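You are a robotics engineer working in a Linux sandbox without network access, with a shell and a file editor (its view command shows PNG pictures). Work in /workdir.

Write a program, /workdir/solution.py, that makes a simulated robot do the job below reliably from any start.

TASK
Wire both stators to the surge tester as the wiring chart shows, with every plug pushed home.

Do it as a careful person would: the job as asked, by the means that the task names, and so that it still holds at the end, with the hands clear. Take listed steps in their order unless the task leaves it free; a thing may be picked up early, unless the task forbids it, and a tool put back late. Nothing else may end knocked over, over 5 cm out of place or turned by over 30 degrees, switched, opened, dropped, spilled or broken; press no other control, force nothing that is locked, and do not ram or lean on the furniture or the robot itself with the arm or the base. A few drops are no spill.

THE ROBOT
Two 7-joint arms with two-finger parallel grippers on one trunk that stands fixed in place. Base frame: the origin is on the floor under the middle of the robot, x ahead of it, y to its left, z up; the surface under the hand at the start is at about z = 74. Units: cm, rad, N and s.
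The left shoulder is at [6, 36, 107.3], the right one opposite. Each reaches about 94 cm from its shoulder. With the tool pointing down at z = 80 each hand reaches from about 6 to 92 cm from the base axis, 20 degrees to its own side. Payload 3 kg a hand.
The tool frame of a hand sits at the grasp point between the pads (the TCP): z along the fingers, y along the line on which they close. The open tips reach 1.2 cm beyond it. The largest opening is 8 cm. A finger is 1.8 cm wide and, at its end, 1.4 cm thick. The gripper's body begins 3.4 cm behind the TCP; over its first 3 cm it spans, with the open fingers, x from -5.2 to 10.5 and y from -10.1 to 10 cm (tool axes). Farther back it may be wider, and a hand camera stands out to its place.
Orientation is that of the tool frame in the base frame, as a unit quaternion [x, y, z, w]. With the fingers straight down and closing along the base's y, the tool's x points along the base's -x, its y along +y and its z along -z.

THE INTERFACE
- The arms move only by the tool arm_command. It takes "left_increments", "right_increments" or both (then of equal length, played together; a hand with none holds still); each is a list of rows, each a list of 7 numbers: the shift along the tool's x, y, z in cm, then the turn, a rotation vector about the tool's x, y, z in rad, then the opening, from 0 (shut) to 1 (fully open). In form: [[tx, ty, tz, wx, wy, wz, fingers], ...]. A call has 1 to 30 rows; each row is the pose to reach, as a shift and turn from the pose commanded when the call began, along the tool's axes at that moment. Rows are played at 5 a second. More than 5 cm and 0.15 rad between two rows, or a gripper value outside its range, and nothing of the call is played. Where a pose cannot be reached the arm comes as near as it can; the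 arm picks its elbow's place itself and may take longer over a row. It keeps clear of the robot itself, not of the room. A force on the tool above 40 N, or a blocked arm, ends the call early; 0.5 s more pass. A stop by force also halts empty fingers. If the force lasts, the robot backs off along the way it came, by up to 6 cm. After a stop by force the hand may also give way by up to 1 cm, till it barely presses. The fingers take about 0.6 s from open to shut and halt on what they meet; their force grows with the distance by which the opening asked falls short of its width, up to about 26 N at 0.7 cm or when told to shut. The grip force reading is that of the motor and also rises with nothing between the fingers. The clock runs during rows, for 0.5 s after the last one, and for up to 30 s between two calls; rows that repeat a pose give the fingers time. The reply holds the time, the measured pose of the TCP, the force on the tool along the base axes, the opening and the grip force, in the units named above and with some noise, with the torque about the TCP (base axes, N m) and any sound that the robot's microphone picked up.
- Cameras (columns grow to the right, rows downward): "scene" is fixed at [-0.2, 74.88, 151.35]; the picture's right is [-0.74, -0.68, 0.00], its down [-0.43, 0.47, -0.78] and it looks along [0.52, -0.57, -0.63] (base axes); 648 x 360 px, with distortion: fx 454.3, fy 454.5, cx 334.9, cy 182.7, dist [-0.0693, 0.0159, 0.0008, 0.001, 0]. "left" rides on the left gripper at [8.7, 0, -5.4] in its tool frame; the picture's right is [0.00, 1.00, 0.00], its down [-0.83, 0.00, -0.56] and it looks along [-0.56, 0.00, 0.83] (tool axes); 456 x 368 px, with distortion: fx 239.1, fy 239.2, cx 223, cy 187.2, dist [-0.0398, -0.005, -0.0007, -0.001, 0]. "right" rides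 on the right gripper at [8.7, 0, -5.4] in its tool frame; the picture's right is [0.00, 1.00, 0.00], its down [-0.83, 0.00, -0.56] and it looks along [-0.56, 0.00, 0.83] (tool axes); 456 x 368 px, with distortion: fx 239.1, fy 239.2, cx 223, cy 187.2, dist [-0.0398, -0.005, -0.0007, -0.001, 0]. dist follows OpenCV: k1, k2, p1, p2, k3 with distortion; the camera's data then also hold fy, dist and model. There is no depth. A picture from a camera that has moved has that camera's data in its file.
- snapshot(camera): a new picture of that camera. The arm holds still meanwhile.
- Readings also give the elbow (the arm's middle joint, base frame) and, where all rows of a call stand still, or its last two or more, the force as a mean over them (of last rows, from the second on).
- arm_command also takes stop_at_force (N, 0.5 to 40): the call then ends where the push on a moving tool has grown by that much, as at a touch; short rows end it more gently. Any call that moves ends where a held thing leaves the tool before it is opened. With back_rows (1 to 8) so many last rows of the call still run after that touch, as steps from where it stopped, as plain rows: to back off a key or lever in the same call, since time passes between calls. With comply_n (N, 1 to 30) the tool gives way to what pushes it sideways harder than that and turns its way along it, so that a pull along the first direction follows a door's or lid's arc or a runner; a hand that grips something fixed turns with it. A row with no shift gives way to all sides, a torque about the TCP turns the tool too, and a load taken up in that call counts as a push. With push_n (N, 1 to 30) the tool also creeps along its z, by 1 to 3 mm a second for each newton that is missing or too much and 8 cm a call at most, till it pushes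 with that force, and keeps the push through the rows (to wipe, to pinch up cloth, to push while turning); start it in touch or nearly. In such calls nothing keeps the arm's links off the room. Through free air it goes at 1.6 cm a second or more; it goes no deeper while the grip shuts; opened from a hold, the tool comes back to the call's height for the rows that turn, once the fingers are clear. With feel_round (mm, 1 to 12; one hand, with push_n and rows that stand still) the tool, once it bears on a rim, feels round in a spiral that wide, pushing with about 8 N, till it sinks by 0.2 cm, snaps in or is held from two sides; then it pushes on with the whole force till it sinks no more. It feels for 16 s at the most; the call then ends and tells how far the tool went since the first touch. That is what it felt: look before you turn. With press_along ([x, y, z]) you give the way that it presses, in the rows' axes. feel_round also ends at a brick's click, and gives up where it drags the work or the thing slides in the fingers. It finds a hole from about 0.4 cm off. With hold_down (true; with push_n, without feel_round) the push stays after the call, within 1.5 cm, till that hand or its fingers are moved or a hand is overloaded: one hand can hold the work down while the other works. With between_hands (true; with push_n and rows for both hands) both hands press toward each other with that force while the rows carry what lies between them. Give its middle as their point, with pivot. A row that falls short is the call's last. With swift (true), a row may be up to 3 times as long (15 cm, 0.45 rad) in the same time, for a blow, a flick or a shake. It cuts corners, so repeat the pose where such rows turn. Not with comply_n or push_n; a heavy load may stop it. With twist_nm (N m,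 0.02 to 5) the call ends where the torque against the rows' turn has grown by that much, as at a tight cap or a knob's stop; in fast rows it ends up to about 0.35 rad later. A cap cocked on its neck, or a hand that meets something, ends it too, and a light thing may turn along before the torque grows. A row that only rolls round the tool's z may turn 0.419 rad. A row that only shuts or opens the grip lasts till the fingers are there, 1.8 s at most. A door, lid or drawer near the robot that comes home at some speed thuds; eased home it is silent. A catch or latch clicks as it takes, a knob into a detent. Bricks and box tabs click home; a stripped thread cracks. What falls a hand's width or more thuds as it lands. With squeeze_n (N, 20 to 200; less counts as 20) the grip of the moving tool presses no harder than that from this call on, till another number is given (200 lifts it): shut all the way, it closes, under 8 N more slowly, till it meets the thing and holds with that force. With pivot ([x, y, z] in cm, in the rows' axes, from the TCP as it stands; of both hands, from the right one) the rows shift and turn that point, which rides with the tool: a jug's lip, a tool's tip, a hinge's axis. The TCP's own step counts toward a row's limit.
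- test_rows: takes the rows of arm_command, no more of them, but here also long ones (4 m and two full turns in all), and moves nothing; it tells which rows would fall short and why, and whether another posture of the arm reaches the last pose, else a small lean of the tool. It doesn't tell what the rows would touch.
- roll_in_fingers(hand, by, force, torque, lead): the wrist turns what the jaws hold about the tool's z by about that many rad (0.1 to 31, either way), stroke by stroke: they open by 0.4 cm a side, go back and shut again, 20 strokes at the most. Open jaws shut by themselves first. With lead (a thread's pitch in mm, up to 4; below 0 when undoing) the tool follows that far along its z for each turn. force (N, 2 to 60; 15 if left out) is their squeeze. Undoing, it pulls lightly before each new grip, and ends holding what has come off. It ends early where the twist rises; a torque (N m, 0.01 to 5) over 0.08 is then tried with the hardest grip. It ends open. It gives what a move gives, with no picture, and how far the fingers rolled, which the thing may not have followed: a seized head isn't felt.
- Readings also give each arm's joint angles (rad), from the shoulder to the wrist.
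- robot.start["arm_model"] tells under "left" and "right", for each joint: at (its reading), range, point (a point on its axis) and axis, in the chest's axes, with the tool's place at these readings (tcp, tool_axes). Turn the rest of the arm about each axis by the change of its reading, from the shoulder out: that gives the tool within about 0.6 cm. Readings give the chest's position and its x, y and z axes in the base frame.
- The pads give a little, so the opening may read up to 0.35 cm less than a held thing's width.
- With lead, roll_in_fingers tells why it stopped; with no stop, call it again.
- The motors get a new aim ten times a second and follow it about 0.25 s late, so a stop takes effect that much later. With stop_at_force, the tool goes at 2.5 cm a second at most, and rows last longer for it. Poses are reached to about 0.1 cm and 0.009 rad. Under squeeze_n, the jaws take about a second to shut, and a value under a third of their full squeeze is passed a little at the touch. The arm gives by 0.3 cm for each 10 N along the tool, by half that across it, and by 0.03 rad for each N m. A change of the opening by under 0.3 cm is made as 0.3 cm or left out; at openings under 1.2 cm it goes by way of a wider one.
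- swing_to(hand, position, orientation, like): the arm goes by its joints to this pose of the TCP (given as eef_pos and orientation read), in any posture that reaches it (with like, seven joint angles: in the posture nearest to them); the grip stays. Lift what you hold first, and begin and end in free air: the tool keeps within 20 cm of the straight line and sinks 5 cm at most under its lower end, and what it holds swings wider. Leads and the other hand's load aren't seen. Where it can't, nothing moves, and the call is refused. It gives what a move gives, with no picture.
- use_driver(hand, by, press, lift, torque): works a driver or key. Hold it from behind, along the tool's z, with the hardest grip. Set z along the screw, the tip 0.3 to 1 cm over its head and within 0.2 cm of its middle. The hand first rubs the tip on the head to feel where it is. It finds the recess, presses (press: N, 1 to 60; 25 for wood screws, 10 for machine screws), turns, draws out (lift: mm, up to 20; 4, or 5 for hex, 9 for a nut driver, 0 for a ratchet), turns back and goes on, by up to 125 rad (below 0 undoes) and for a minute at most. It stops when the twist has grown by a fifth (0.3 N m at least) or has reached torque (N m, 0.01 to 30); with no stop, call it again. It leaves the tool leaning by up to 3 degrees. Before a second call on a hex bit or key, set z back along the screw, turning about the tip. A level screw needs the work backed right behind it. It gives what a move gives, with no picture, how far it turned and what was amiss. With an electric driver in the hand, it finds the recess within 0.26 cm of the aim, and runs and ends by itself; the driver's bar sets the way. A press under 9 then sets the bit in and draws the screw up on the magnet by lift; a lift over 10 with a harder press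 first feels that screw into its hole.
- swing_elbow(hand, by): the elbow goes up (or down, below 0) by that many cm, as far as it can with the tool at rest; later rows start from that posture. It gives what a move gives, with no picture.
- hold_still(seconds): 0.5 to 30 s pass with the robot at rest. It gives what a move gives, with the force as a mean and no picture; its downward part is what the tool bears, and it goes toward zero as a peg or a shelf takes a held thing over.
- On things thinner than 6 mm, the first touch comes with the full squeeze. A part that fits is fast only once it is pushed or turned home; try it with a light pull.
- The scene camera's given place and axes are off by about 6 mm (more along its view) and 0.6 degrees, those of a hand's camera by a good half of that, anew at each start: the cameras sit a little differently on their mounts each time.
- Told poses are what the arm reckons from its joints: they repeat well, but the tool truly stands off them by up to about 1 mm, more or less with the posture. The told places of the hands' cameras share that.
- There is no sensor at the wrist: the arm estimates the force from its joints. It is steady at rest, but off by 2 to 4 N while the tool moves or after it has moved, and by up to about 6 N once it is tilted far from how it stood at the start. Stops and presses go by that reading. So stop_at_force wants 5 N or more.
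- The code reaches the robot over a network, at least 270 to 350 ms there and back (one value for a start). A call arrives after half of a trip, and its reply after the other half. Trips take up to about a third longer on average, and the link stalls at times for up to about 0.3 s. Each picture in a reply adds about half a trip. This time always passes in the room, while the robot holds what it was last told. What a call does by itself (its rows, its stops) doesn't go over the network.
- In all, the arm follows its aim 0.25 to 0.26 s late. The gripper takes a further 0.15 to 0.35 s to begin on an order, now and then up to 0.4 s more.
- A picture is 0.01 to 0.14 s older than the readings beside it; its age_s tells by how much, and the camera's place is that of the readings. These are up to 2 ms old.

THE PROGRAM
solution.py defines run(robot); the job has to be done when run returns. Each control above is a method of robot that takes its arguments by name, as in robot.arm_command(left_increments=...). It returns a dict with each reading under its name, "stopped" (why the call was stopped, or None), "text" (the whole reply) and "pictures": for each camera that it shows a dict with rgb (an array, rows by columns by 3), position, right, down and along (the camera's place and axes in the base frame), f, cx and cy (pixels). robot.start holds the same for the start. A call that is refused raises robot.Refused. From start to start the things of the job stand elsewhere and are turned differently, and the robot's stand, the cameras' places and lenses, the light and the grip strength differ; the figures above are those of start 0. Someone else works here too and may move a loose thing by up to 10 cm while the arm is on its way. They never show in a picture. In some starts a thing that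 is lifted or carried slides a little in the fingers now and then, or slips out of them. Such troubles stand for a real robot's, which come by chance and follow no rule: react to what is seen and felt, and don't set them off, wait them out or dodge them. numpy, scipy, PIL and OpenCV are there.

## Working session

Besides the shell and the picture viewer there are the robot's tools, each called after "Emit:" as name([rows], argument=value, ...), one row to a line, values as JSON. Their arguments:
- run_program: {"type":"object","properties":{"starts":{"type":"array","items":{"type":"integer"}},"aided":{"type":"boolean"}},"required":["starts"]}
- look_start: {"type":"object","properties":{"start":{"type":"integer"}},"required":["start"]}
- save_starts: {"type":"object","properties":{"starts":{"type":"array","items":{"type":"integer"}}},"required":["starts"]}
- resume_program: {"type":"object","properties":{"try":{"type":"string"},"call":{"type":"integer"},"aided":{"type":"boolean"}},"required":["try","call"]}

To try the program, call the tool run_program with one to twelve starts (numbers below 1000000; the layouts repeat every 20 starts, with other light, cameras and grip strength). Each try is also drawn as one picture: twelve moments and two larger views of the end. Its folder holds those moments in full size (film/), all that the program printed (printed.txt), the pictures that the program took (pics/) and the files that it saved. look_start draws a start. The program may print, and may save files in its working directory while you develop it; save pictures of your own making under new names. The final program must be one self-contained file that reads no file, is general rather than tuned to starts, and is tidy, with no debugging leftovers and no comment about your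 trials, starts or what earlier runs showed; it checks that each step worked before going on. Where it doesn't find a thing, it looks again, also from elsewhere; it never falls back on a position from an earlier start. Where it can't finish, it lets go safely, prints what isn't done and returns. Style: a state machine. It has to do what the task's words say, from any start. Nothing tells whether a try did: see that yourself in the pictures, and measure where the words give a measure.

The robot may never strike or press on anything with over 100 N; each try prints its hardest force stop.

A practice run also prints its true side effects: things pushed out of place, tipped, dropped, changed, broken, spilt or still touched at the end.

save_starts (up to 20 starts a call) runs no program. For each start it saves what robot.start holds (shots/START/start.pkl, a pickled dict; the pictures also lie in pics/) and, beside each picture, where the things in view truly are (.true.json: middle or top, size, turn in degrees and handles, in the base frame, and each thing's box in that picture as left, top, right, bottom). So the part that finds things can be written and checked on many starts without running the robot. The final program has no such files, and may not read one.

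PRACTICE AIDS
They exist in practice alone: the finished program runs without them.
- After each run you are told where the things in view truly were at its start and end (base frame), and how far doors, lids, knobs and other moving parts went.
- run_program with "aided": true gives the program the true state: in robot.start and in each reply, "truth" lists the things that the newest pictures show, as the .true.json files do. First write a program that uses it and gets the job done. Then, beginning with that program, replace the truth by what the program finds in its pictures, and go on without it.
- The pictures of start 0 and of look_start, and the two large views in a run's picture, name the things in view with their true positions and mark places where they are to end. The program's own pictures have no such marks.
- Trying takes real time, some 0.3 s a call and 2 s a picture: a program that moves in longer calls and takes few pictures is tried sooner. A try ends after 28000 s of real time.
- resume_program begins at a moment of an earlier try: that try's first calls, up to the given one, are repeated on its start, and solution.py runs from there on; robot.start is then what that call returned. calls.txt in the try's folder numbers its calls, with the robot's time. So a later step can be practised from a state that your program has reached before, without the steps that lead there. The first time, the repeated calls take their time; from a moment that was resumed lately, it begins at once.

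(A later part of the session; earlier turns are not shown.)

View /workdir/runs/027_start46/film.png

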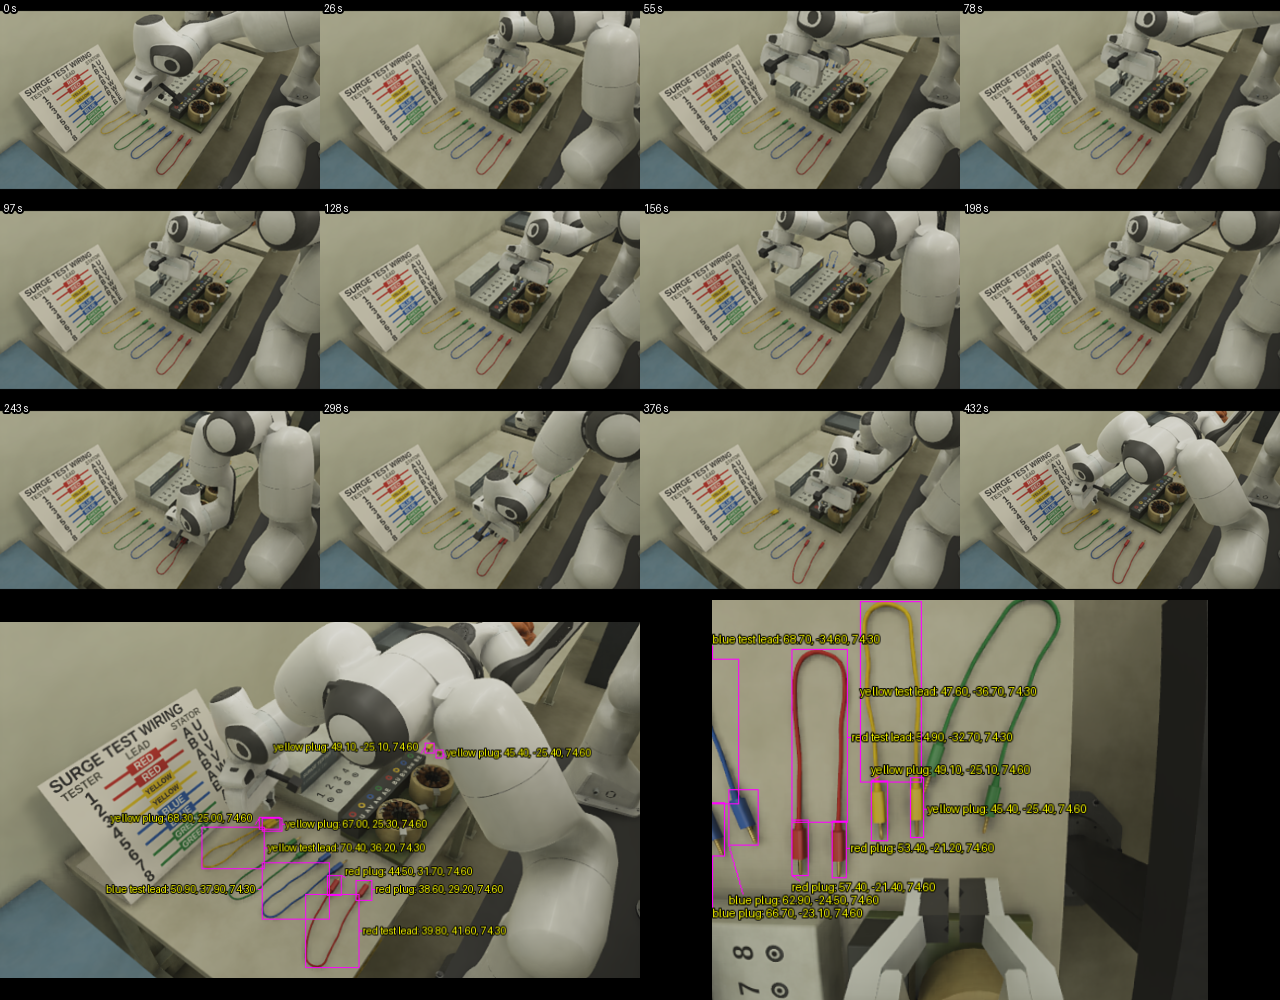

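```bash
cd /workdir; wc -l dev/parts/*.py; cat dev/parts/70_job.py
```

```text
   47 dev/parts/10_head.py
   59 dev/parts/20_camera.py
   97 dev/parts/30_sockets.py
   80 dev/parts/35_chart.py
  289 dev/parts/40_plugs.py
  122 dev/parts/50_grasps.py
  164 dev/parts/60_arms.py
  680 dev/parts/70_job.py
 1538 total


# ---------------------------------------------------------------- the job

LEAN = 26
UPRIGHT = pointing(180, LEAN)
# Where a hand holds a plug for plugging in, in the tool's axes.
HELD = Plug([-0.1, 0, 1.0], UPRIGHT.T @ axes_along(-UP, heading(0)))
HAND_OVER = np.array([58.0, 0.0, 100.3])
LEAD_DROP = 38.7
HOVER = np.array([-0.8, 0.0, 2.2])
HOME_DEPTH = 1.8
ROCKING = np.outer(np.interp(np.arange(1, 19), (0, 5, 14, 18), (0, -0.3, 0.24, 0)), heading(0))
# Places to look for leads from, counted from the middle of the tester's row with y toward the hand's own side.
LOOKOUTS = ((-6, 24, 100), (-16, 24, 91), (0, 25, 91), (-8, 38, 94), (-20, 12, 100), (6, 26, 102))
PARKING = (-12, 32, 108)
# Spots round a socket that lie on its deck, with x toward the deck's wider side.
DECK_SPOTS = ((1.35, 0), (1.1, 0.8), (1.1, -0.8), (0.5, 1.1), (0.5, -1.1), (-0.9, 0.8), (-0.9, -0.8), (-1.15, 0))
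MOST_FAILURES = 20


class GiveUp(Exception):
    """The job can't go on."""


def plugging_pose(held, tip):
    """The tool's pose that stands a held plug upright with its tip at a place."""
    axes = turn(np.cross(UPRIGHT @ held.axis, -UP)) @ UPRIGHT
    return tip - axes @ held.tip, axes


def sits_near(held, shift, degrees):
    """Whether a plug sits in the fingers about where it is wanted."""
    return np.abs(held.middle - HELD.middle).max() < shift and held.axis @ HELD.axis > np.cos(np.radians(degrees))


def ends_of(link):
    return [("tester", link[0]), ("fixture", link[1])]


class Job:
    """The state machine: each state is a method that returns the next one.

    A link is a line of the chart: tester socket, fixture socket and colour. lifter is the hand that holds a plug as it
    lay; held tells for each hand that holds a plug upright how it sits there, or None if it must be taken anew."""

    def __init__(self, robot):
        self.arms = Arms(robot)
        self.rows, self.white, self.overview = {}, {}, {}
        self.chart, self.wiring = None, []
        self.filled = {}
        self.link, self.lifter, self.held = None, None, {}
        self.failures, self.missed = 0, []

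    def run(self, state):
        while state:
            try:
                state = state()
            except (Interrupted, ValueError) as reason:
                self.note_failure(reason, weight=4)
                state = self.take_stock if self.wiring else self.survey

    def note_failure(self, reason, weight=1):
        self.failures += weight
        if self.failures > MOST_FAILURES:
            raise GiveUp(str(reason))

    # ------------------------------------------------------------ what is known

    @property
    def to_do(self):
        return [link for link in self.wiring if not all(end in self.filled for end in ends_of(link))]

    @property
    def colour(self):
        return self.link[2]

    @property
    def holder(self):
        return self.lifter or next(iter(self.held))

    def socket(self, hand, end):
        return socket_places(end[0], self.rows[hand][end[0]])[end[1]]

    def beside(self, hand, offset):
        """A place counted from the middle of the tester's row, with y toward the hand's own side."""
        return np.r_[self.rows[hand]["tester"][:2], 0] + np.multiply(offset, (1, SIDE[hand], 1))

    def over_leads(self, hand, lookout=LOOKOUTS[0]):
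        return self.beside(hand, lookout), pointing(-90 * SIDE[hand], 28)

    def obstacles(self, hand):
        return Obstacles(self.rows[hand], self.chart, self.filled)

    def park(self):
        """Take both empty hands up and to their sides, and bring the arms back into an easy posture."""
        self.arms.move(**{hand: [self.over_leads(hand, PARKING)] for hand in HANDS})
        for hand in HANDS:
            self.arms.unwind(hand, self.over_leads(hand, PARKING))

    def holds(self, hand):
        return self.arms.opening[hand] == 0 and self.arms.width(hand) > 0.15

    def take_stock(self):
        """Choose the next step by what the hands still hold."""
        self.arms.wait(0.5)
        self.held = {hand: plug for hand, plug in self.held.items() if self.holds(hand)}
        if self.lifter and not self.holds(self.lifter):
            self.lifter = None
        holders = [hand for hand in HANDS if hand in self.held or hand == self.lifter]
        for hand in HANDS:
            if self.holds(hand) and hand not in holders:
                self.arms.grip(hand, 2.4)
        if self.link and any(end in self.filled for end in ends_of(self.link)):
            return self.plug_in if any(self.held.values()) else self.unplug
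        if len(holders) == 2:
            return self.hand_over if self.lifter else self.bring_down
        return self.hang_up if holders else self.choose_lead

    # ------------------------------------------------------------ getting to know the bench

    def survey(self):
        for hand in HANDS:
            self.arms.opening[hand] = 8
            self.arms.move(**{OTHER[hand]: [(np.array([46, -42 * SIDE[hand], 112]), pointing(90 * SIDE[hand], 28))]})
            self.measure_rows(hand)
        return self.study_chart

    def measure_rows(self, hand):
        """Find both rows of sockets with a hand's camera, and from several sides learn how the camera sits."""
        side = SIDE[hand]
        for place in ((52, -3, 104), (60, -10, 104), (46, 8, 106), (64, 10, 108), (46, -16, 106)):
            self.arms.move(**{hand: [(np.array(place, float), pointing(-170 * side, 30))]})
            view = self.arms.look(hand)
            found = {row: search_row(view, row) for row in SOCKETS}
            if min(fit for _, fit in found.values()) > 0.74:
                break
        else:
            raise Interrupted("the sockets were not found")
        rows = {row: pose for row, (pose, _) in found.items()}
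        middle, sightings = (rows["tester"][:3] + rows["fixture"][:3]) / 2 * (1, 1, 0), []
        stations = [None, ((-5, 7, 89), 180, 30), ((-5, -7, 89), 180, 30), ((-3, 0, 95), 135, 52), ((0, 3, 94), 80, 10),
                    ((0, 0, 93), 25, 10)]
        for station in stations:
            if station:
                offset, yaw, lean = station
                self.arms.move(**{hand: [(middle + np.multiply(offset, (1, side, 1)), pointing(-yaw * side, lean))]})
                view = self.arms.look(hand)
            sightings += [(view, row, find_rings(view, row, rows[row], 1.1)) for row in SOCKETS]
            self.arms.mount_error[hand], rows, misfit = calibrate(sightings, rows)
        self.arms.move(**{hand: [(middle + (0, 8 * side, 104), pointing(-60 * side, 20))]})
        if misfit > 0.6 or sum(len(rings) for _, _, rings in sightings) < 30:
            raise Interrupted("the sockets could not be measured")
        self.rows[hand], self.white[hand] = rows, white_level(sightings[0][0], rows["tester"])

    def study_chart(self):
        for offset, lean in (((-2, 33, 106), 68), ((0, 27, 104), 76), ((-6, 38, 112), 60), ((0, 12, 112), 60)):
            self.arms.move(left=[(self.beside("left", offset), pointing(180, lean))], right=[self.over_leads("right")])
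            view = self.arms.look("left")
            self.chart, fit = find_chart(view, self.white["left"])
            self.wiring = read_chart(view, self.white["left"], self.chart) if fit > 0.45 else []
            if self.wiring:
                return self.choose_lead
        raise Interrupted("the chart could not be read")

    # ------------------------------------------------------------ taking a lead from the table

    def lying_plugs(self, view, colour, centre, half):
        obstacles = self.obstacles(view.hand)
        return [plug for plug in find_lying(view, self.white[view.hand], colour, centre, half)
                if not obstacles.hides(plug.middle, view)]

    def plan_grasp(self, view, colour, plug):
        hand = view.hand
        return plan_grasp(view, self.white[hand], colour, plug, self.obstacles(hand), self.beside(hand, (-2, 36, TABLE_Z)), self.missed)

    def options(self, view):
        """The ways to take one of the wanted leads in a picture: cost, link and grasp.

        The chart's order costs least, but of leads that cross, the one on top goes first."""
        links = {link[2]: link for link in reversed(self.to_do)}
        found = [(colour, grasp, *free_part(view, self.white[view.hand], colour, plug)) for colour in links
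                 for plug in self.lying_plugs(view, colour, view.at_height(view.centre, TABLE_Z), 32)
                 if (grasp := self.plan_grasp(view, colour, plug))]
        for colour, grasp, length, crossing in found:
            rank = min(self.to_do.index(links[name]) for name, _, _, others in found if colour in others)
            covered = max(free for name, _, free, _ in found if name in crossing) - length
            doubt = max(0.7 - grasp.plug.support, 0)
            yield 1.5 * rank + 0.3 * grasp.cost + 0.5 * covered + 60 * doubt, links[colour], grasp

    def choose_lead(self):
        self.arms.rise(94)
        if self.arms.pop_heard or not self.to_do:
            return self.inspect
        self.link = next((link for link in self.to_do if any(end in self.filled for end in ends_of(link))), None)
        if self.link:
            return self.unplug
        self.arms.opening = {hand: 0.5 for hand in HANDS}
        self.park()
        options = []
        for lookout in LOOKOUTS:
            self.arms.move(**{hand: [self.over_leads(hand, lookout)] for hand in HANDS})
            views = {hand: self.arms.look(hand) for hand in HANDS}
            self.overview = views if lookout is LOOKOUTS[0] else self.overview
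            options += [option for view in views.values() for option in self.options(view)]
            if any(grasp.cost < 3 and grasp.plug.support > 0.6 for _, _, grasp in options):
                break
        if not options:
            raise GiveUp("no lead was found")
        _, self.link, grasp = min(options, key=lambda option: option[0])
        return lambda: self.pick_up(grasp)

    def pick_up(self, planned):
        hand, (position, axes) = planned.hand, planned.pose
        self.arms.opening[hand] = planned.opening
        height = 6 + 0.7 * np.linalg.norm(position - planned.plug.middle) * (planned.part == "cord")
        self.arms.move(**{hand: [(np.r_[position[:2], 94], axes), (position + height * UP, axes)]})
        view = self.arms.look(hand)
        plugs = self.lying_plugs(view, self.colour, planned.plug.middle, 4)
        plug = min(plugs, key=lambda plug: np.linalg.norm(plug.middle - planned.plug.middle), default=None)
        grasp = plug and np.linalg.norm(plug.middle - planned.plug.middle) < 1.8 and self.plan_grasp(view, self.colour, plug)
        if grasp:
            position, axes = grasp.pose
            self.arms.opening[hand] = grasp.opening
            self.arms.move(step=2, **{hand: [(position + 5 * UP, axes), (position + 1.8 * UP, axes)]})
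            self.arms.creep(hand, [grasp.pose], 10, 0.3)
            if grasp.part == "face":
                return lambda: self.push_back(grasp)
            self.arms.grip(hand, 0)
            if self.holds(hand) and grasp.fits(self.arms.width(hand)):
                self.lifter = hand if grasp.part == "plug" else None
                return self.hang_up if self.lifter else lambda: self.draw_back(grasp)
            self.arms.grip(hand, grasp.opening)
        self.missed.append(grasp or planned)
        self.note_failure("a lead could not be picked up")
        return self.choose_lead

    def push_back(self, grasp):
        """Push a plug back from beside its neighbour, with the shut fingers just over its pin."""
        position, axes = grasp.pose
        self.arms.creep(grasp.hand, [(position + grasp.shift, axes)], 10)
        self.missed.append(grasp)
        self.note_failure("a plug could not be brought into the open")
        return self.choose_lead

    def draw_back(self, grasp):
        """Draw a cord back along the table, so that its plug comes away from what it lay against."""
        position, axes = self.arms.pose(grasp.hand)
        end = position + grasp.shift
        self.arms.creep(grasp.hand, [(position + 1.2 * UP, axes), (end + 1.2 * UP, axes), (end + 0.6 * UP, axes)], 10)
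        self.arms.grip(grasp.hand, 1.3)
        self.missed.append(grasp)
        self.note_failure("a plug could not be brought into the open")
        return self.choose_lead

    def lay_down(self):
        """Lay the held lead out along the emptiest strip of the table on its hand's side."""
        hand = self.holder
        view, yaw = self.overview[hand], -90 * SIDE[hand]
        leads = any_lead(view.rgb, self.white[hand])
        x = min(range(-18, 1, 3), key=lambda x: view.sample(level_grid(self.beside(hand, (x, 32, TABLE_Z)), 4, 12, 0.2), leads).sum())
        path = [(self.beside(hand, (x, y, z)), pointing(yaw, lean)) for y, z, lean in ((20, 125, -40), (44, 118, -20), (37, 97, 0), (26, 81, 0))]
        self.arms.move(step=3, **{hand: path, OTHER[hand]: [self.over_leads(OTHER[hand])]})
        self.arms.feel(hand, -5 * UP, 6, 0.25)
        self.arms.grip(hand, 7)
        self.lifter, self.held = None, {}
        return self.choose_lead

    # ------------------------------------------------------------ getting both plugs upright into the hands

    def hang_up(self):
        """Raise the held end of the lead until the other plug hangs free in front of the other hand."""
        holder = self.holder
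        taker, side = OTHER[holder], SIDE[holder]
        position, axes = self.arms.pose(holder)
        self.arms.opening[taker] = 7
        self.arms.rise(94, [taker])
        if self.lifter:
            top = HAND_OVER + (0, 2 * side, LEAD_DROP)
            outward = np.r_[min(position[0], 70), position[1], 0] + 4 * axes[:, 0] * (1, 1, 0)
            path = [(top, pointing(-90 * side, -80))]
            if position[2] < 110:
                path[:0] = [(position + 8 * UP, axes), (outward + 102 * UP, axes), (outward + 122 * UP, pointing(-90 * side, -40))]
            near = HAND_OVER + (0, side, 0)
        else:
            path = [(np.r_[position[:2], max(position[2], 118)], axes), (HAND_OVER + (0, 2 * side, 31), UPRIGHT)]
            near = HAND_OVER + UP
        waiting = HAND_OVER + (-15, -22 * side, 9), pointing(160 * side, 45)
        self.arms.move(step=3.2, **{holder: path, taker: [waiting]})
        return lambda: self.take_hanging(taker, near)

    def watch(self, hand, near):
        """The hanging plug, seen from two sides once it has stopped swinging. None if it doesn't show."""
        white, side = self.white[hand], SIDE[hand]
        for place in (near, near + (-4, 0, 8), near + (4, -8 * side, 0), near + (-4, 8 * side, -3)):
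            watching = place + (-13, 3 * side, 3), pointing(180, 60)
< truncated lines 307-410 >
...ath the other hand and lets it hang."""
        giver, holder, side = self.lifter, OTHER[self.lifter], SIDE[self.lifter]

        def at(x, y, z):
            return HAND_OVER + (x, y * side, z)

        raised, lowered = pointing(-90 * side, -80), pointing(180, 72)
        rolling = axes_along([0.45, -0.5 * side, -0.74], [1, side, 0])
        self.arms.move(step=3, **{
            holder: [(at(*place), UPRIGHT) for place in ((-4, -5, 10), (-5, -6, 17), (-3, -7, 20), (0, -7, 22), (0, -5, 25), (0, -2, 31))],
            giver: [(at(0, 9, 32.7), raised), (at(0, 13, 20), raised), (at(-2, 13, 14), raised), (at(-6, 10, 11.2), rolling),
                    (at(-7, 6, 8.3), lowered), (at(-5, 4, 4.3), lowered)]})
        self.arms.grip(giver, 7)
        self.lifter = None
        return lambda: self.take_hanging(giver, at(0, 1, 1))

    def bring_down(self):
        """Bring the two hands, each with its plug, side by side, feeling whether the cord has caught on one of them."""
        def at(y, **heights):
            return {hand: [(HAND_OVER + (0, y * SIDE[hand], z), UPRIGHT)] for hand, z in heights.items()}

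        lower, upper = sorted(HANDS, key=lambda hand: self.arms.pose(hand)[0][2])
        if self.arms.pose(upper)[0][2] > 115:
            self.arms.move(step=3, **at(8.5, **{lower: 2, upper: 18}))
            try:
                self.arms.move(step=0.5, guard=8, **at(12.5, **{lower: 6, upper: 8}))
            except Touched:
                self.note_failure("the cord caught on a hand")
                self.held = {hand: None for hand in HANDS}
        return self.plug_in if all(self.held.values()) else self.let_hang

    def let_hang(self):
        """A hand whose plug sits badly goes beneath the other one and lets the plug hang, to take it anew."""
        hand = next(hand for hand in HANDS if self.held[hand] is None)
        holder, side = OTHER[hand], SIDE[hand]

        def at(x, y, z):
            return HAND_OVER + (x, y * side, z), UPRIGHT

        self.arms.rise(94)
        self.arms.move(step=3, **{hand: [at(0, 11.5, 7), at(0, 8.5, 2), at(0, 2, 3)], holder: [at(0, -11.5, 7), at(0, -8.5, 18), at(0, -2, 31)]})
        self.arms.grip(hand, 7)
        del self.held[hand]
        self.arms.move(step=3, **{hand: [at(-3, 2, 1), at(-4, 6, 1), at(-11, 6, 4)]})
        return lambda: self.take_hanging(hand, HAND_OVER + UP)

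    # ------------------------------------------------------------ plugging in

    def hand_for(self, end):
        """The hand that serves an end of the lead, so that the hands needn't cross and the slack falls outward."""
        tester, fixture = (self.socket("left", end) for end in ends_of(self.link))
        leftward = tester[1] - fixture[1]
        if abs(leftward) < 3:
            leftward = self.rows["left"]["tester"][1] - tester[1]
        hand = "left" if leftward > 0 else "right"
        reaches = min(spare_reach(hand, *plugging_pose(HELD, tester + rise * UP)) for rise in (-HOME_DEPTH, 12)) > 2
        return hand if reaches == (end[0] == "tester") else OTHER[hand]

    def approach(self, hand, end, height, step):
        """Bring a hand's plug over a socket. The other hand, if it holds the lead too, keeps to its own side."""
        socket = self.socket(hand, end)
        places = {hand: socket + HOVER * (1, 1, 0) + height * UP, OTHER[hand]: socket + (-2, -23 * SIDE[hand], 11)}
        self.arms.move(step=step, **{hand: [plugging_pose(plug, places[hand])] for hand, plug in self.held.items()})

    def plug_in(self):
        end = next(end for end in ends_of(self.link) if end not in self.filled)
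        hand = self.hand_for(end) if len(self.held) == 2 else self.holder
        self.approach(hand, end, 12, 3.5)
        self.follow_row(self.arms.look(hand), end[0], anywhere=True)
        self.approach(hand, end, HOVER[2], 3)
        if not self.push_home(hand, end):
            self.note_failure("a plug would not go in")
            self.held[hand] = None
            return self.take_stock
        self.filled[end] = self.colour
        self.arms.grip(hand, 2.4)
        del self.held[hand]
        if self.link not in self.to_do:
            self.link, self.failures = None, 0
        return lambda: self.withdraw(hand, self.arms.pose(hand))

    def withdraw(self, hand, start, tries=0):
        """Draw the empty hand up from among the cords and take it aside, feeling whether a loop has caught on it."""
        (position, axes), side = start, SIDE[hand]
        path = [(position + way, axes) for way in (-4 * axes[:, 2], (-10, 3 * side, 23), (-9, 22 * side, 25))]
        if self.arms.creep(hand, path[1:] if tries else path, 9, 1.6):
            return self.take_stock
        self.note_failure("a cord caught on a hand")
        self.slip_out(hand, position[2] + 5, tries)
        return lambda: self.withdraw(hand, start, tries + 1)

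    def slip_out(self, hand, lowest, tries):
        """Feel which way a caught loop pulls, go that way to slacken it, and back the fingers out of it."""
        self.arms.shift(hand, 0.5 * UP, 0.25)
        self.arms.wait(0.5)
        position, pull = self.arms.pose(hand)[0], self.arms.force(hand) * (1, 1, 0)
        way = turn(0.8 * np.sin(2.4 * tries) * UP) @ pull / max(np.linalg.norm(pull), 5)
        axes = turn(np.cross(UPRIGHT[:, 2], unit(0.7 * way - UP))) @ UPRIGHT
        self.arms.shift(hand, -0.8 * UP, 0.4)
        self.arms.creep(hand, [(np.r_[position[:2], max(position[2] - 2.5, lowest)] + 5 * way, axes)], 9, 1)
        self.arms.creep(hand, [(self.arms.pose(hand)[0] - 9 * axes[:, 2], axes)], 9, 1)

    def follow_row(self, view, row, anywhere=False):
        """Put a row's pose right by its empty rings in a picture. With anywhere, also if it has been moved far."""
        def sighted(pose):
            rings = find_rings(view, row, pose, 1.0, 0.85)
            return pose, {k: view.at_height(pixel, pose[2]) for k, pixel in rings.items() if (row, k) not in self.filled}

        known = self.rows[view.hand][row].copy()
        pose, rings = sighted(known)
        if anywhere and len(rings) < sum((row, k) not in self.filled for k in range(8)):
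            elsewhere, others = sighted(search_row(view, row)[0] * (1, 1, 0, 1) + known * (0, 0, 1, 0))
            if len(others) > max(len(rings), 3) and np.linalg.norm(elsewhere - known) > 1:
                pose, rings = elsewhere, others
        if rings:
            change = fit_row(row, pose, rings) - known
            for hand in HANDS if np.linalg.norm(change) > 0.25 else [view.hand]:
                self.rows[hand][row] = self.rows[hand][row] + change

    def tip(self, hand):
        return self.held[hand].carried_by(*self.arms.pose(hand)).tip

    def aim(self, hand, place):
        """Stand the held plug upright with its tip over a place, as nearly as the arm can."""
        for _ in range(3):
            self.arms.move(step=1, **{hand: [plugging_pose(self.held[hand], place)]})
            if np.linalg.norm((self.tip(hand) - place)[:2]) < 0.06:
                break

    def survey_socket(self, hand, end):
        """From just over a socket: its place, and the points round it at which cords show."""
        view = self.arms.look(hand)
        self.follow_row(view, end[0])
        socket = self.socket(hand, end)
        return socket, cords_around(view, self.white[hand], socket, ring_tint(*end))

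    def touch_deck(self, hand, end, cords):
        """Learn how the plug sits in the fingers by touching the deck with its pin, at a free spot by the socket."""
        socket = self.socket(hand, end)
        facing = turn((self.rows[hand][end[0]][3] + (0 if end[0] == "tester" else np.pi)) * UP)
        spots = sorted((socket + facing @ (*spot, 0) for spot in DECK_SPOTS), key=lambda spot: -min(distance_to(cords, spot), 0.7))
        rises = []
        for spot in (spots[0], next(spot for spot in spots if np.linalg.norm(spot - spots[0]) > 1.3)):
            if rises:
                self.arms.shift(hand, UP, 0.5)
            self.arms.move(step=1, **{hand: [plugging_pose(self.held[hand], spot + max(1.0, self.tip(hand)[2] - spot[2] - 1) * UP)]})
            if not self.arms.feel(hand, -2.4 * UP, 6, 0.14):
                return False
            rises.append(self.tip(hand)[2] - socket[2])
            if rises[-1] < 0.22:
                break
        held = self.held[hand]
        slid = Plug(held.middle + min(rises) * held.axis, held.axes)
        seen = self.measure_held(self.arms.look(hand), slid, socket[2] + rises[-1] - min(rises))
        likely = seen and np.linalg.norm(seen.tip - slid.tip) < 0.35
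        self.held[hand] = seen if seen and seen.support > (0.55 if likely else 0.72) else slid
        self.arms.shift(hand, 0.9 * UP, 0.5)
        return sits_near(self.held[hand], 0.95, 12)

    def sweep(self, hand, end, reach):
        """Push the cords off a socket by leading the pin round it, just over the deck."""
        (row, index), socket = end, self.socket(hand, end)
        facing = turn(self.rows[hand][row][3] * UP)
        left, right = (1.15 if (row, index + step) in self.filled else min(reach, 2.2) for step in (-1, 1))
        angles = np.radians(np.arange(0, 451, 30))
        ring = np.c_[np.cos(angles) * np.where(np.cos(angles) > 0, reach, 1.9),
                     np.sin(angles) * np.where(np.sin(angles) > 0, left, right), 0 * angles] @ facing.T
        self.aim(hand, socket + 0.7 * UP)
        self.aim(hand, socket + 0.14 * UP)
        self.arms.creep(hand, [plugging_pose(self.held[hand], socket + way + 0.14 * UP) for way in (*ring, ring[-1] / 3)], 7, 0.55)
        self.arms.shift(hand, 0.6 * UP, 0.5)

    def insert(self, hand, place):
        """Lower the pin at a place and push. Tells how deep it went and whether it snapped in."""
        self.aim(hand, place + 0.6 * UP)
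        self.arms.feel(hand, -1.9 * UP, 7, 0.14)
        self.arms.press(hand, 12, 1.2)
        snapped, depth = self.arms.heard("snap"), place[2] - self.tip(hand)[2]
        for stroke in range(4 if depth > 0.5 else 0):
            self.arms.press(hand, 23, rocking=ROCKING if stroke in (1, 2) and not snapped else None)
            last, depth = depth, place[2] - self.tip(hand)[2]
            snapped |= self.arms.heard("snap")
            if depth - last < 0.05 and (snapped or stroke):
                break
        self.arms.ease(hand)
        return depth, snapped

    def push_home(self, hand, end):
        """Put the held plug into the socket beneath it and push it home. Tells whether that worked."""
        offsets = ((0, 0), (0, 0), (-0.22, 0), (0.22, 0), (0, 0.2), (0, -0.2), (-0.42, 0), (0.42, 0))
        misses, reach = 0, 0
        for _ in offsets:
            socket, cords = self.survey_socket(hand, end)
            if not self.touch_deck(hand, end, cords):
                return False
            if reach or distance_to(cords, socket) < 1.25:
                self.sweep(hand, end, max(reach, 2))
            depth, snapped = self.insert(hand, socket + (*offsets[misses], 0))
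            if snapped and depth > HOME_DEPTH - 0.12:
                return True
            self.pull_out(hand, depth + 1.6)
            self.arms.move(step=1, **{hand: [plugging_pose(self.held[hand], socket + HOVER)]})
            if depth > 0.5:
                reach = min(max(reach + 1, 2.5), 4.5)
            else:
                misses += 1
        return False

    def pull_out(self, hand, by):
        heard_before = self.arms.pop_heard
        self.arms.shift(hand, by * UP, 0.5)
        self.arms.pop_heard = heard_before

    def unplug(self):
        """Pull the lead's one plugged end out again, to take its other end anew."""
        end = next(end for end in ends_of(self.link) if end in self.filled)
        hand = OTHER[self.holder] if self.held else self.hand_for(end)
        side, socket = SIDE[hand], self.socket(hand, end)
        position, axes = plugging_pose(HELD, socket - HOME_DEPTH * UP)
        self.arms.opening[hand] = 2.4
        self.arms.rise(94)
        self.arms.move(step=3, **{OTHER[hand]: [plugging_pose(HELD, socket + (-2, -23 * side, 11))]})
        self.arms.move(step=3, **{hand: [(position + (-8, 3 * side, 16), axes), (position - 6 * axes[:, 2], axes)]})
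        self.arms.creep(hand, [(position, axes)], 8)
        self.arms.grip(hand, 0)
        if not 1.02 < self.arms.width(hand) < 1.7:
            self.arms.grip(hand, 2.4)
            self.arms.shift(hand, -6 * axes[:, 2], 2)
            raise Interrupted("a plug could not be pulled out")
        self.pull_out(hand, 4)
        del self.filled[end]
        held = self.arms.width(hand) <= 1.21 and self.measure_held(self.arms.look(hand), HELD)
        self.held[hand] = held if held and sits_near(held, 0.45, 7) else None
        self.arms.rise(94)
        return self.take_stock

    # ------------------------------------------------------------ checking

    def inspect(self):
        """Look the sockets over from four sides, and count those that don't hold their plugs as still to do."""
        views = []
        self.park()
        for hand in HANDS:
            self.arms.opening[hand] = 7
            for offset, yaw in (((-9, 6, 103), 0), ((0, 6, 103), -180)):
                self.arms.move(**{hand: [(self.beside(hand, offset), pointing(yaw * SIDE[hand], 0))]})
                views.append(self.arms.look(hand))
            self.arms.move(**{hand: [self.over_leads(hand, PARKING)]})
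        empty = {(row, k) for view in views for row, pose in self.rows[view.hand].items()
                 for k in find_rings(view, row, pose, 0.6, 0.82)}
        for end, colour in list(self.filled.items()):
            shown = max(plug_shown(view, self.white[view.hand], colour, self.socket(view.hand, end)) for view in views)
            if end in empty or shown < 0.5:
                del self.filled[end]
                self.note_failure("a plug has come out")
        self.arms.pop_heard = False
        return self.choose_lead if self.to_do else None

    def let_go(self):
        """Set what the hands still hold down on the tester, and take them clear of it."""
        holders = [hand for hand in HANDS if self.holds(hand)]
        places = {hand: self.beside(hand, (-1, 11, 94) if hand in holders else PARKING) for hand in HANDS}
        with suppress(Interrupted):
            self.arms.move(step=2, guard=12, **{hand: [(place, UPRIGHT)] for hand, place in places.items()})
        for hand in holders:
            with suppress(Interrupted):
                self.arms.feel(hand, -12 * UP, 6, 0.4)
            with suppress(Interrupted):
                self.arms.grip(hand, 7)
                self.arms.feel(hand, 20 * UP, 9, 1)


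def run(robot):
    job = Job(robot)
    try:
        job.run(job.survey)
    except GiveUp as reason:
        if job.wiring:
            job.let_go()
        left = [f"{SOCKETS['tester'][k]} to {SOCKETS['fixture'][j]}" for k, j, _ in job.to_do]
        print(f"Not wired: {', '.join(left) or 'any of the leads'}, because {reason}.")
```

```bash
cd /workdir; cat dev/parts/60_arms.py
```

```text
# ---------------------------------------------------------------- arms

ARM_STIFFNESS = 25.0
# Joint angles with the elbow up and the wrist well away from the ends of its range.
EASY_POSTURE = [0.4, -0.1, 0.0, 2.2, -0.4, 0.9, -1.7]


def split_yaw(hand, axes):
    """The tool's yaw, counted so that it doesn't pass the end of the wrist's range, and the rest of its turn."""
    yaw = np.arctan2(-axes[0, 1], axes[1, 1])
    middle = -SIDE[hand] * np.radians(55)
    yaw = middle + (yaw - middle + np.pi) % (2 * np.pi) - np.pi
    return yaw, turn(-yaw * UP) @ axes


def between(hand, start, end, part):
    """The pose that lies this part of the way from one pose to another."""
    (yaw0, rest0), (yaw1, rest1) = split_yaw(hand, start[1]), split_yaw(hand, end[1])
    if angle_between(start[1], end[1]) < 1.75 and abs(yaw1 - yaw0) < np.pi:
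        yaw0, rest0, yaw1, rest1 = 0, start[1], 0, end[1]
    rest = rest0 @ turn(part * Rotation.from_matrix(rest0.T @ rest1).as_rotvec())
    return start[0] + part * (end[0] - start[0]), turn((yaw0 + part * (yaw1 - yaw0)) * UP) @ rest


def angle_between(axes, other):
    return Rotation.from_matrix(axes.T @ other).magnitude()


class Interrupted(Exception):
    """A move ended early: the hand met something, or what it held has left it."""


class Touched(Interrupted):
    """A move ended at the light touch that it was feeling for."""


class Arms:
    """Both arms and their cameras."""

    def __init__(self, robot):
        self.robot, self.reading = robot, robot.start
        self.opening = {hand: robot.start[f"{hand}_gripper_width"] for hand in HANDS}
        self.mount_error = {hand: np.zeros(6) for hand in HANDS}
        self.pop_heard = False

    def pose(self, hand):
        return (np.array(self.reading[f"{hand}_eef_pos"]),
                Rotation.from_quat(self.reading[f"{hand}_orientation"]).as_matrix())

    def is_at(self, hand, pose):
        position, axes = self.pose(hand)
        return np.linalg.norm(position - pose[0]) < 0.5 and angle_between(axes, pose[1]) < 0.05

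    def force(self, hand):
        return np.array(self.reading[f"{hand}_contact_force"])

    def width(self, hand):
        return self.reading[f"{hand}_gripper_width"]

    def look(self, hand):
        return View(self.robot.snapshot(camera=hand)["pictures"][hand], hand, self.mount_error[hand])

    def row(self, hand, pose):
        position, axes = self.pose(hand)
        return [*((pose[0] - position) @ axes), *Rotation.from_matrix(axes.T @ pose[1]).as_rotvec(),
                float(np.clip(self.opening[hand] / 8, 0, 1))]

    def move(self, step=4.5, guard=None, **paths):
        """Lead one hand or both through lists of poses, leg by leg in step. A push of guard newtons interrupts it."""
        last, track = {hand: self.pose(hand) for hand in paths}, []
        for leg in range(max(map(len, paths.values()))):
            goal = {hand: path[min(leg, len(path) - 1)] for hand, path in paths.items()}
            count = max(self.rows_needed(hand, last[hand], goal[hand], step) for hand in paths)
            track += [{hand: between(hand, last[hand], goal[hand], (k + 1) / count) for hand in paths}
                      for k in range(count)]
            last = goal
        track += track[-1:] * (2 if step > 0.6 else 0)
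        while track:
            rows = {hand: np.array([self.row(hand, poses[hand]) for poses in track[:30]]) for hand in paths}
            steps = np.array([np.diff(r[:, :6], axis=0, prepend=0) for r in rows.values()])
            if self.too_long(steps[:, 0]).any():
                track.insert(0, {hand: between(hand, self.pose(hand), track[0][hand], 0.5) for hand in paths})
                continue
            count = int(np.argmax(np.r_[self.too_long(steps).any(0), True]))
            self.play({hand: r[:count] for hand, r in rows.items()}, guard)
            track = track[count:]

    @staticmethod
    def too_long(steps):
        return (np.linalg.norm(steps[..., :3], axis=-1) > 4.9) | (np.linalg.norm(steps[..., 3:], axis=-1) > 0.148)

    @staticmethod
    def rows_needed(hand, start, end, step):
        turning = angle_between(start[1], between(hand, start, end, 0.1)[1]) * 10
        return max(1, int(np.ceil(max(np.linalg.norm(end[0] - start[0]) / step, turning / 0.12))))

    def play(self, rows, guard=None, **manner):
        order = {f"{hand}_increments": np.asarray(r).tolist() for hand, r in rows.items()}
        try:
            self.reading = self.robot.arm_command(**order, **manner, **({"stop_at_force": guard} if guard else {}))
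        except self.robot.Refused as refusal:
            raise Interrupted(refusal) from refusal
        self.pop_heard |= self.heard("pop")
        reason = self.reading["stopped"]
        if reason:
            raise Touched(reason) if "as much as was asked" in reason else Interrupted(reason)

    def creep(self, hand, path, force, step=0.5):
        """Lead a hand slowly through poses. Tells whether it got through without meeting that much force."""
        try:
            self.move(step, force, **{hand: path})
        except Touched:
            return False
        return True

    def unwind(self, hand, pose):
        """Swing an arm by its joints to a pose in free air, in the posture that is nearest to the easy one."""
        with suppress(self.robot.Refused):
            self.reading = self.robot.swing_to(hand=hand, position=pose[0].tolist(), like=EASY_POSTURE,
                                               orientation=Rotation.from_matrix(pose[1]).as_quat().tolist())

    def rise(self, height, hands=HANDS):
        """Raise those of the hands that are under a height straight up to it."""
        poses = {hand: self.pose(hand) for hand in hands}
        paths = {hand: [(np.r_[position[:2], height], axes)] for hand, (position, axes) in poses.items() if position[2] < height - 1}
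        if paths:
            self.move(step=3, **paths)

    def shift(self, hand, by, step=0.3, guard=None):
        """Move a hand's aim by a short way in the base frame, whatever presses on the hand."""
        count = int(np.clip(np.ceil(np.linalg.norm(by) / step), 1, 30))
        local = by @ self.pose(hand)[1]
        self.play({hand: [[*(local * (k + 1) / count), 0, 0, 0, self.opening[hand] / 8] for k in range(count)]}, guard)

    def feel(self, hand, by, force, step=0.2):
        """Shift a hand slowly until the push on it has grown by a force. Tells whether it did."""
        try:
            self.shift(hand, by, step, force)
        except Touched:
            return True
        return False

    def press(self, hand, force, seconds=1.6, rocking=None):
        """Press straight down with a force, giving way to the sides or else rocking through a list of shifts."""
        axes = self.pose(hand)[1]
        shifts = np.zeros((round(5 * seconds), 3)) if rocking is None else rocking @ axes
        self.play({hand: [[*shift, 0, 0, 0, self.opening[hand] / 8] for shift in shifts]},
                  push_n=force, press_along=(-UP @ axes).tolist(), **({"comply_n": 3} if rocking is None else {}))

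    def ease(self, hand):
        """Take the hand's aim back up by as much as the arm gives under its push."""
        self.shift(hand, max(self.force(hand)[2], 0) / ARM_STIFFNESS * UP)

    def grip(self, hand, opening):
        self.opening[hand] = opening
        self.shift(hand, np.zeros(3))

    def wait(self, seconds):
        self.reading = self.robot.hold_still(seconds=seconds)

    def heard(self, sound):
        return sound in self.reading["text"].partition("heard:")[2]
```

```bash
cd /workdir; sed -n 300,412p dev/parts/70_job.py
```

```text
                view = self.arms.look(hand)
                plug = find_hanging(view, white, self.colour, place, 12)
                if plug and last and np.linalg.norm(view.project(plug.middle) - view.project(last.middle)) < 2.5:
                    self.arms.move(step=3, **{hand: [(plug.middle + (-8, 7 * side, -1), pointing(180 - 25 * side, 50))]})
                    closer = self.arms.look(hand)
                    second = find_hanging(closer, white, self.colour, plug.middle, 5)
                    located = second and locate([view, closer], white, self.colour, [plug, second])
                    if located and located.support > 0.8 - 0.05 * missed:
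                        return located
                    watching = plug.middle + (-13, 3 * side, 3), pointing(180, 60)
                    self.arms.move(**{hand: [watching]})
                    plug, missed = None, missed + 1
                missed += 1 if plug or last else 4
                self.arms.wait(0.5 + 0.3 * missed)
                last = plug
        return None

    def take_hanging(self, hand, near, tries=0, turns=0):
        """Take the hanging plug upright. One whose cord is bent toward the hand's camera is first turned round."""
        holder = OTHER[hand]
        plug = tries < 6 and self.watch(hand, near)
        if plug and pitch_of(plug, facing_of(plug)) < -9:
            position, axes = self.arms.pose(holder)
            self.arms.move(**{holder: [(position, turn(np.radians(60) * SIDE[holder] * (-1) ** turns * UP) @ axes)]})
            plug, turns = self.watch(hand, plug.middle), turns + 1
        if not plug:
            self.note_failure("the hanging plug could not be taken")
            return self.lay_down if self.holds(holder) else self.take_stock
        if self.grip_hanging(hand, plug, np.interp(tries, (1, 4), (1, 1.6))):
            return self.take_stock
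        self.note_failure("the hanging plug could not be gripped")
        return lambda: self.take_hanging(hand, plug.middle, tries + 1, turns)

    def grip_hanging(self, hand, plug, leeway):
        """Grip a hanging plug, coming from the hand's own side so that the cord passes inside its camera.

        Tells whether it sits well; if not, the hand pulls a kinked cord straight, lets go and draws back."""
        facing = facing_of(plug)
        pitch = np.clip(pitch_of(plug, facing), -2, 40)
        aside = np.clip(1.2 - 4 * SIDE[hand] * plug.axis @ facing[:, 1], 0.5, 2)
        sag = min(2 * (plug.axis @ facing[:, 1]) ** 2, 0.5)
        bend = np.degrees(np.arccos(-plug.axis[2]))

        def at(x, y, z=0):
            axes = facing @ pointing(180, LEAN + pitch)
            return plug.middle - axes @ HELD.middle + facing @ (x, y * SIDE[hand], z - sag), axes

        way_in = [at(-3.7, 7), at(-3, aside + 0.3), at(0, aside)]
        self.arms.move(step=3, **{hand: way_in})
        if not self.arms.is_at(hand, way_in[-1]):
            self.arms.move(step=3, **{hand: [at(-4, 7), at(-10, 24, 8)]})
            self.arms.unwind(hand, at(-10, 24, 8))
            self.arms.move(step=3, **{hand: way_in})
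        for _ in range(3):
            seen = find_hanging(self.arms.look(hand), self.white[hand], self.colour, plug.middle, 5, plug.axes)
            error = (seen.middle - plug.middle) @ facing * (1, 1, 0) if seen else np.zeros(3)
            plug = Plug(plug.middle + facing @ error, plug.axes)
            if abs(error[0]) > 0.25 or abs(error[1]) > 1.5:
                self.arms.move(step=1, **{hand: [at(0, aside)]})
            self.arms.grip(hand, 0)
            flat = 1.02 < self.arms.width(hand) <= 1.21
            held = self.holds(hand) and self.measure_held(self.arms.look(hand), HELD)
            if flat and held and sits_near(held, 0.45 * leeway, 7 * leeway):
                self.held[hand] = held
                return True
            if bend > 32 and self.holds(hand):
                pitch, flat = -0.3 * pitch, False
                self.arms.move(step=1, **{hand: [at(0, aside)]})
                self.arms.feel(hand, -(1.5 + bend / 18) * UP, 5, 0.25)
            self.arms.grip(hand, 7)
            if not (flat and held):
                break
            gripped = held.carried_by(*self.arms.pose(hand))
            plug.middle = gripped.middle - aside * SIDE[hand] * facing[:, 1] + sag * UP
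            pitch = max(pitch_of(gripped, facing), -2)
            self.arms.move(step=1, **{hand: [at(0, aside)]})
        self.arms.move(step=3, **{hand: [at(-3, aside), at(-4, 5), at(-11, 5, 1)]})
        return False

    def measure_held(self, view, guess, tip_height=None):
        """The plug between a hand's fingers, in the tool's axes. None if it doesn't show.

        tip_height is where the pin's tip is known to be, from a touch."""
        pose, share = self.arms.pose(view.hand), colour_share(view.rgb, self.white[view.hand], self.colour)

        def fit(start):
            if tip_height is not None:
                start = Plug(start.middle + (tip_height - start.tip[2]) * UP, start.axes)
            return fit_plug([view], [share], start, [0.6, 0.06, 0.6 if tip_height is None else 0.002, 0.015, 0.15, 0.15])

        fits = []
        for slide, pivot in ((0, 0), (-0.6, 0), (0.6, 0), (0, -0.15), (0, 0.15), (0, -0.3), (0, 0.3)):
            axis = turn([0, pivot, 0]) @ (guess.axis * (1, 0, 1))
            fits.append(fit(Plug(guess.middle * (1, 0, 1) + slide * axis, axes_along(axis, (1, 0, 0))).carried_by(*pose)))
        plug = max(fits, key=lambda plug: plug.support)
        if tip_height is not None:
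            plug = fit(plug)
        return plug.seen_from(*pose) if plug.support > 0.45 else None

    def hand_over(self):
        """The hand that picked the lead up brings its end beneath the other hand and lets it hang."""
        giver, holder, side = self.lifter, OTHER[self.lifter], SIDE[self.lifter]

        def at(x, y, z):
            return HAND_OVER + (x, y * side, z)

        raised, lowered = pointing(-90 * side, -80), pointing(180, 72)
        rolling = axes_along([0.45, -0.5 * side, -0.74], [1, side, 0])
        self.arms.move(step=3, **{
            holder: [(at(*place), UPRIGHT) for place in ((-4, -5, 10), (-5, -6, 17), (-3, -7, 20), (0, -7, 22), (0, -5, 25), (0, -2, 31))],
            giver: [(at(0, 9, 32.7), raised), (at(0, 13, 20), raised), (at(-2, 13, 14), raised), (at(-6, 10, 11.2), rolling),
                    (at(-7, 6, 8.3), lowered), (at(-5, 4, 4.3), lowered)]})
        self.arms.grip(giver, 7)
```

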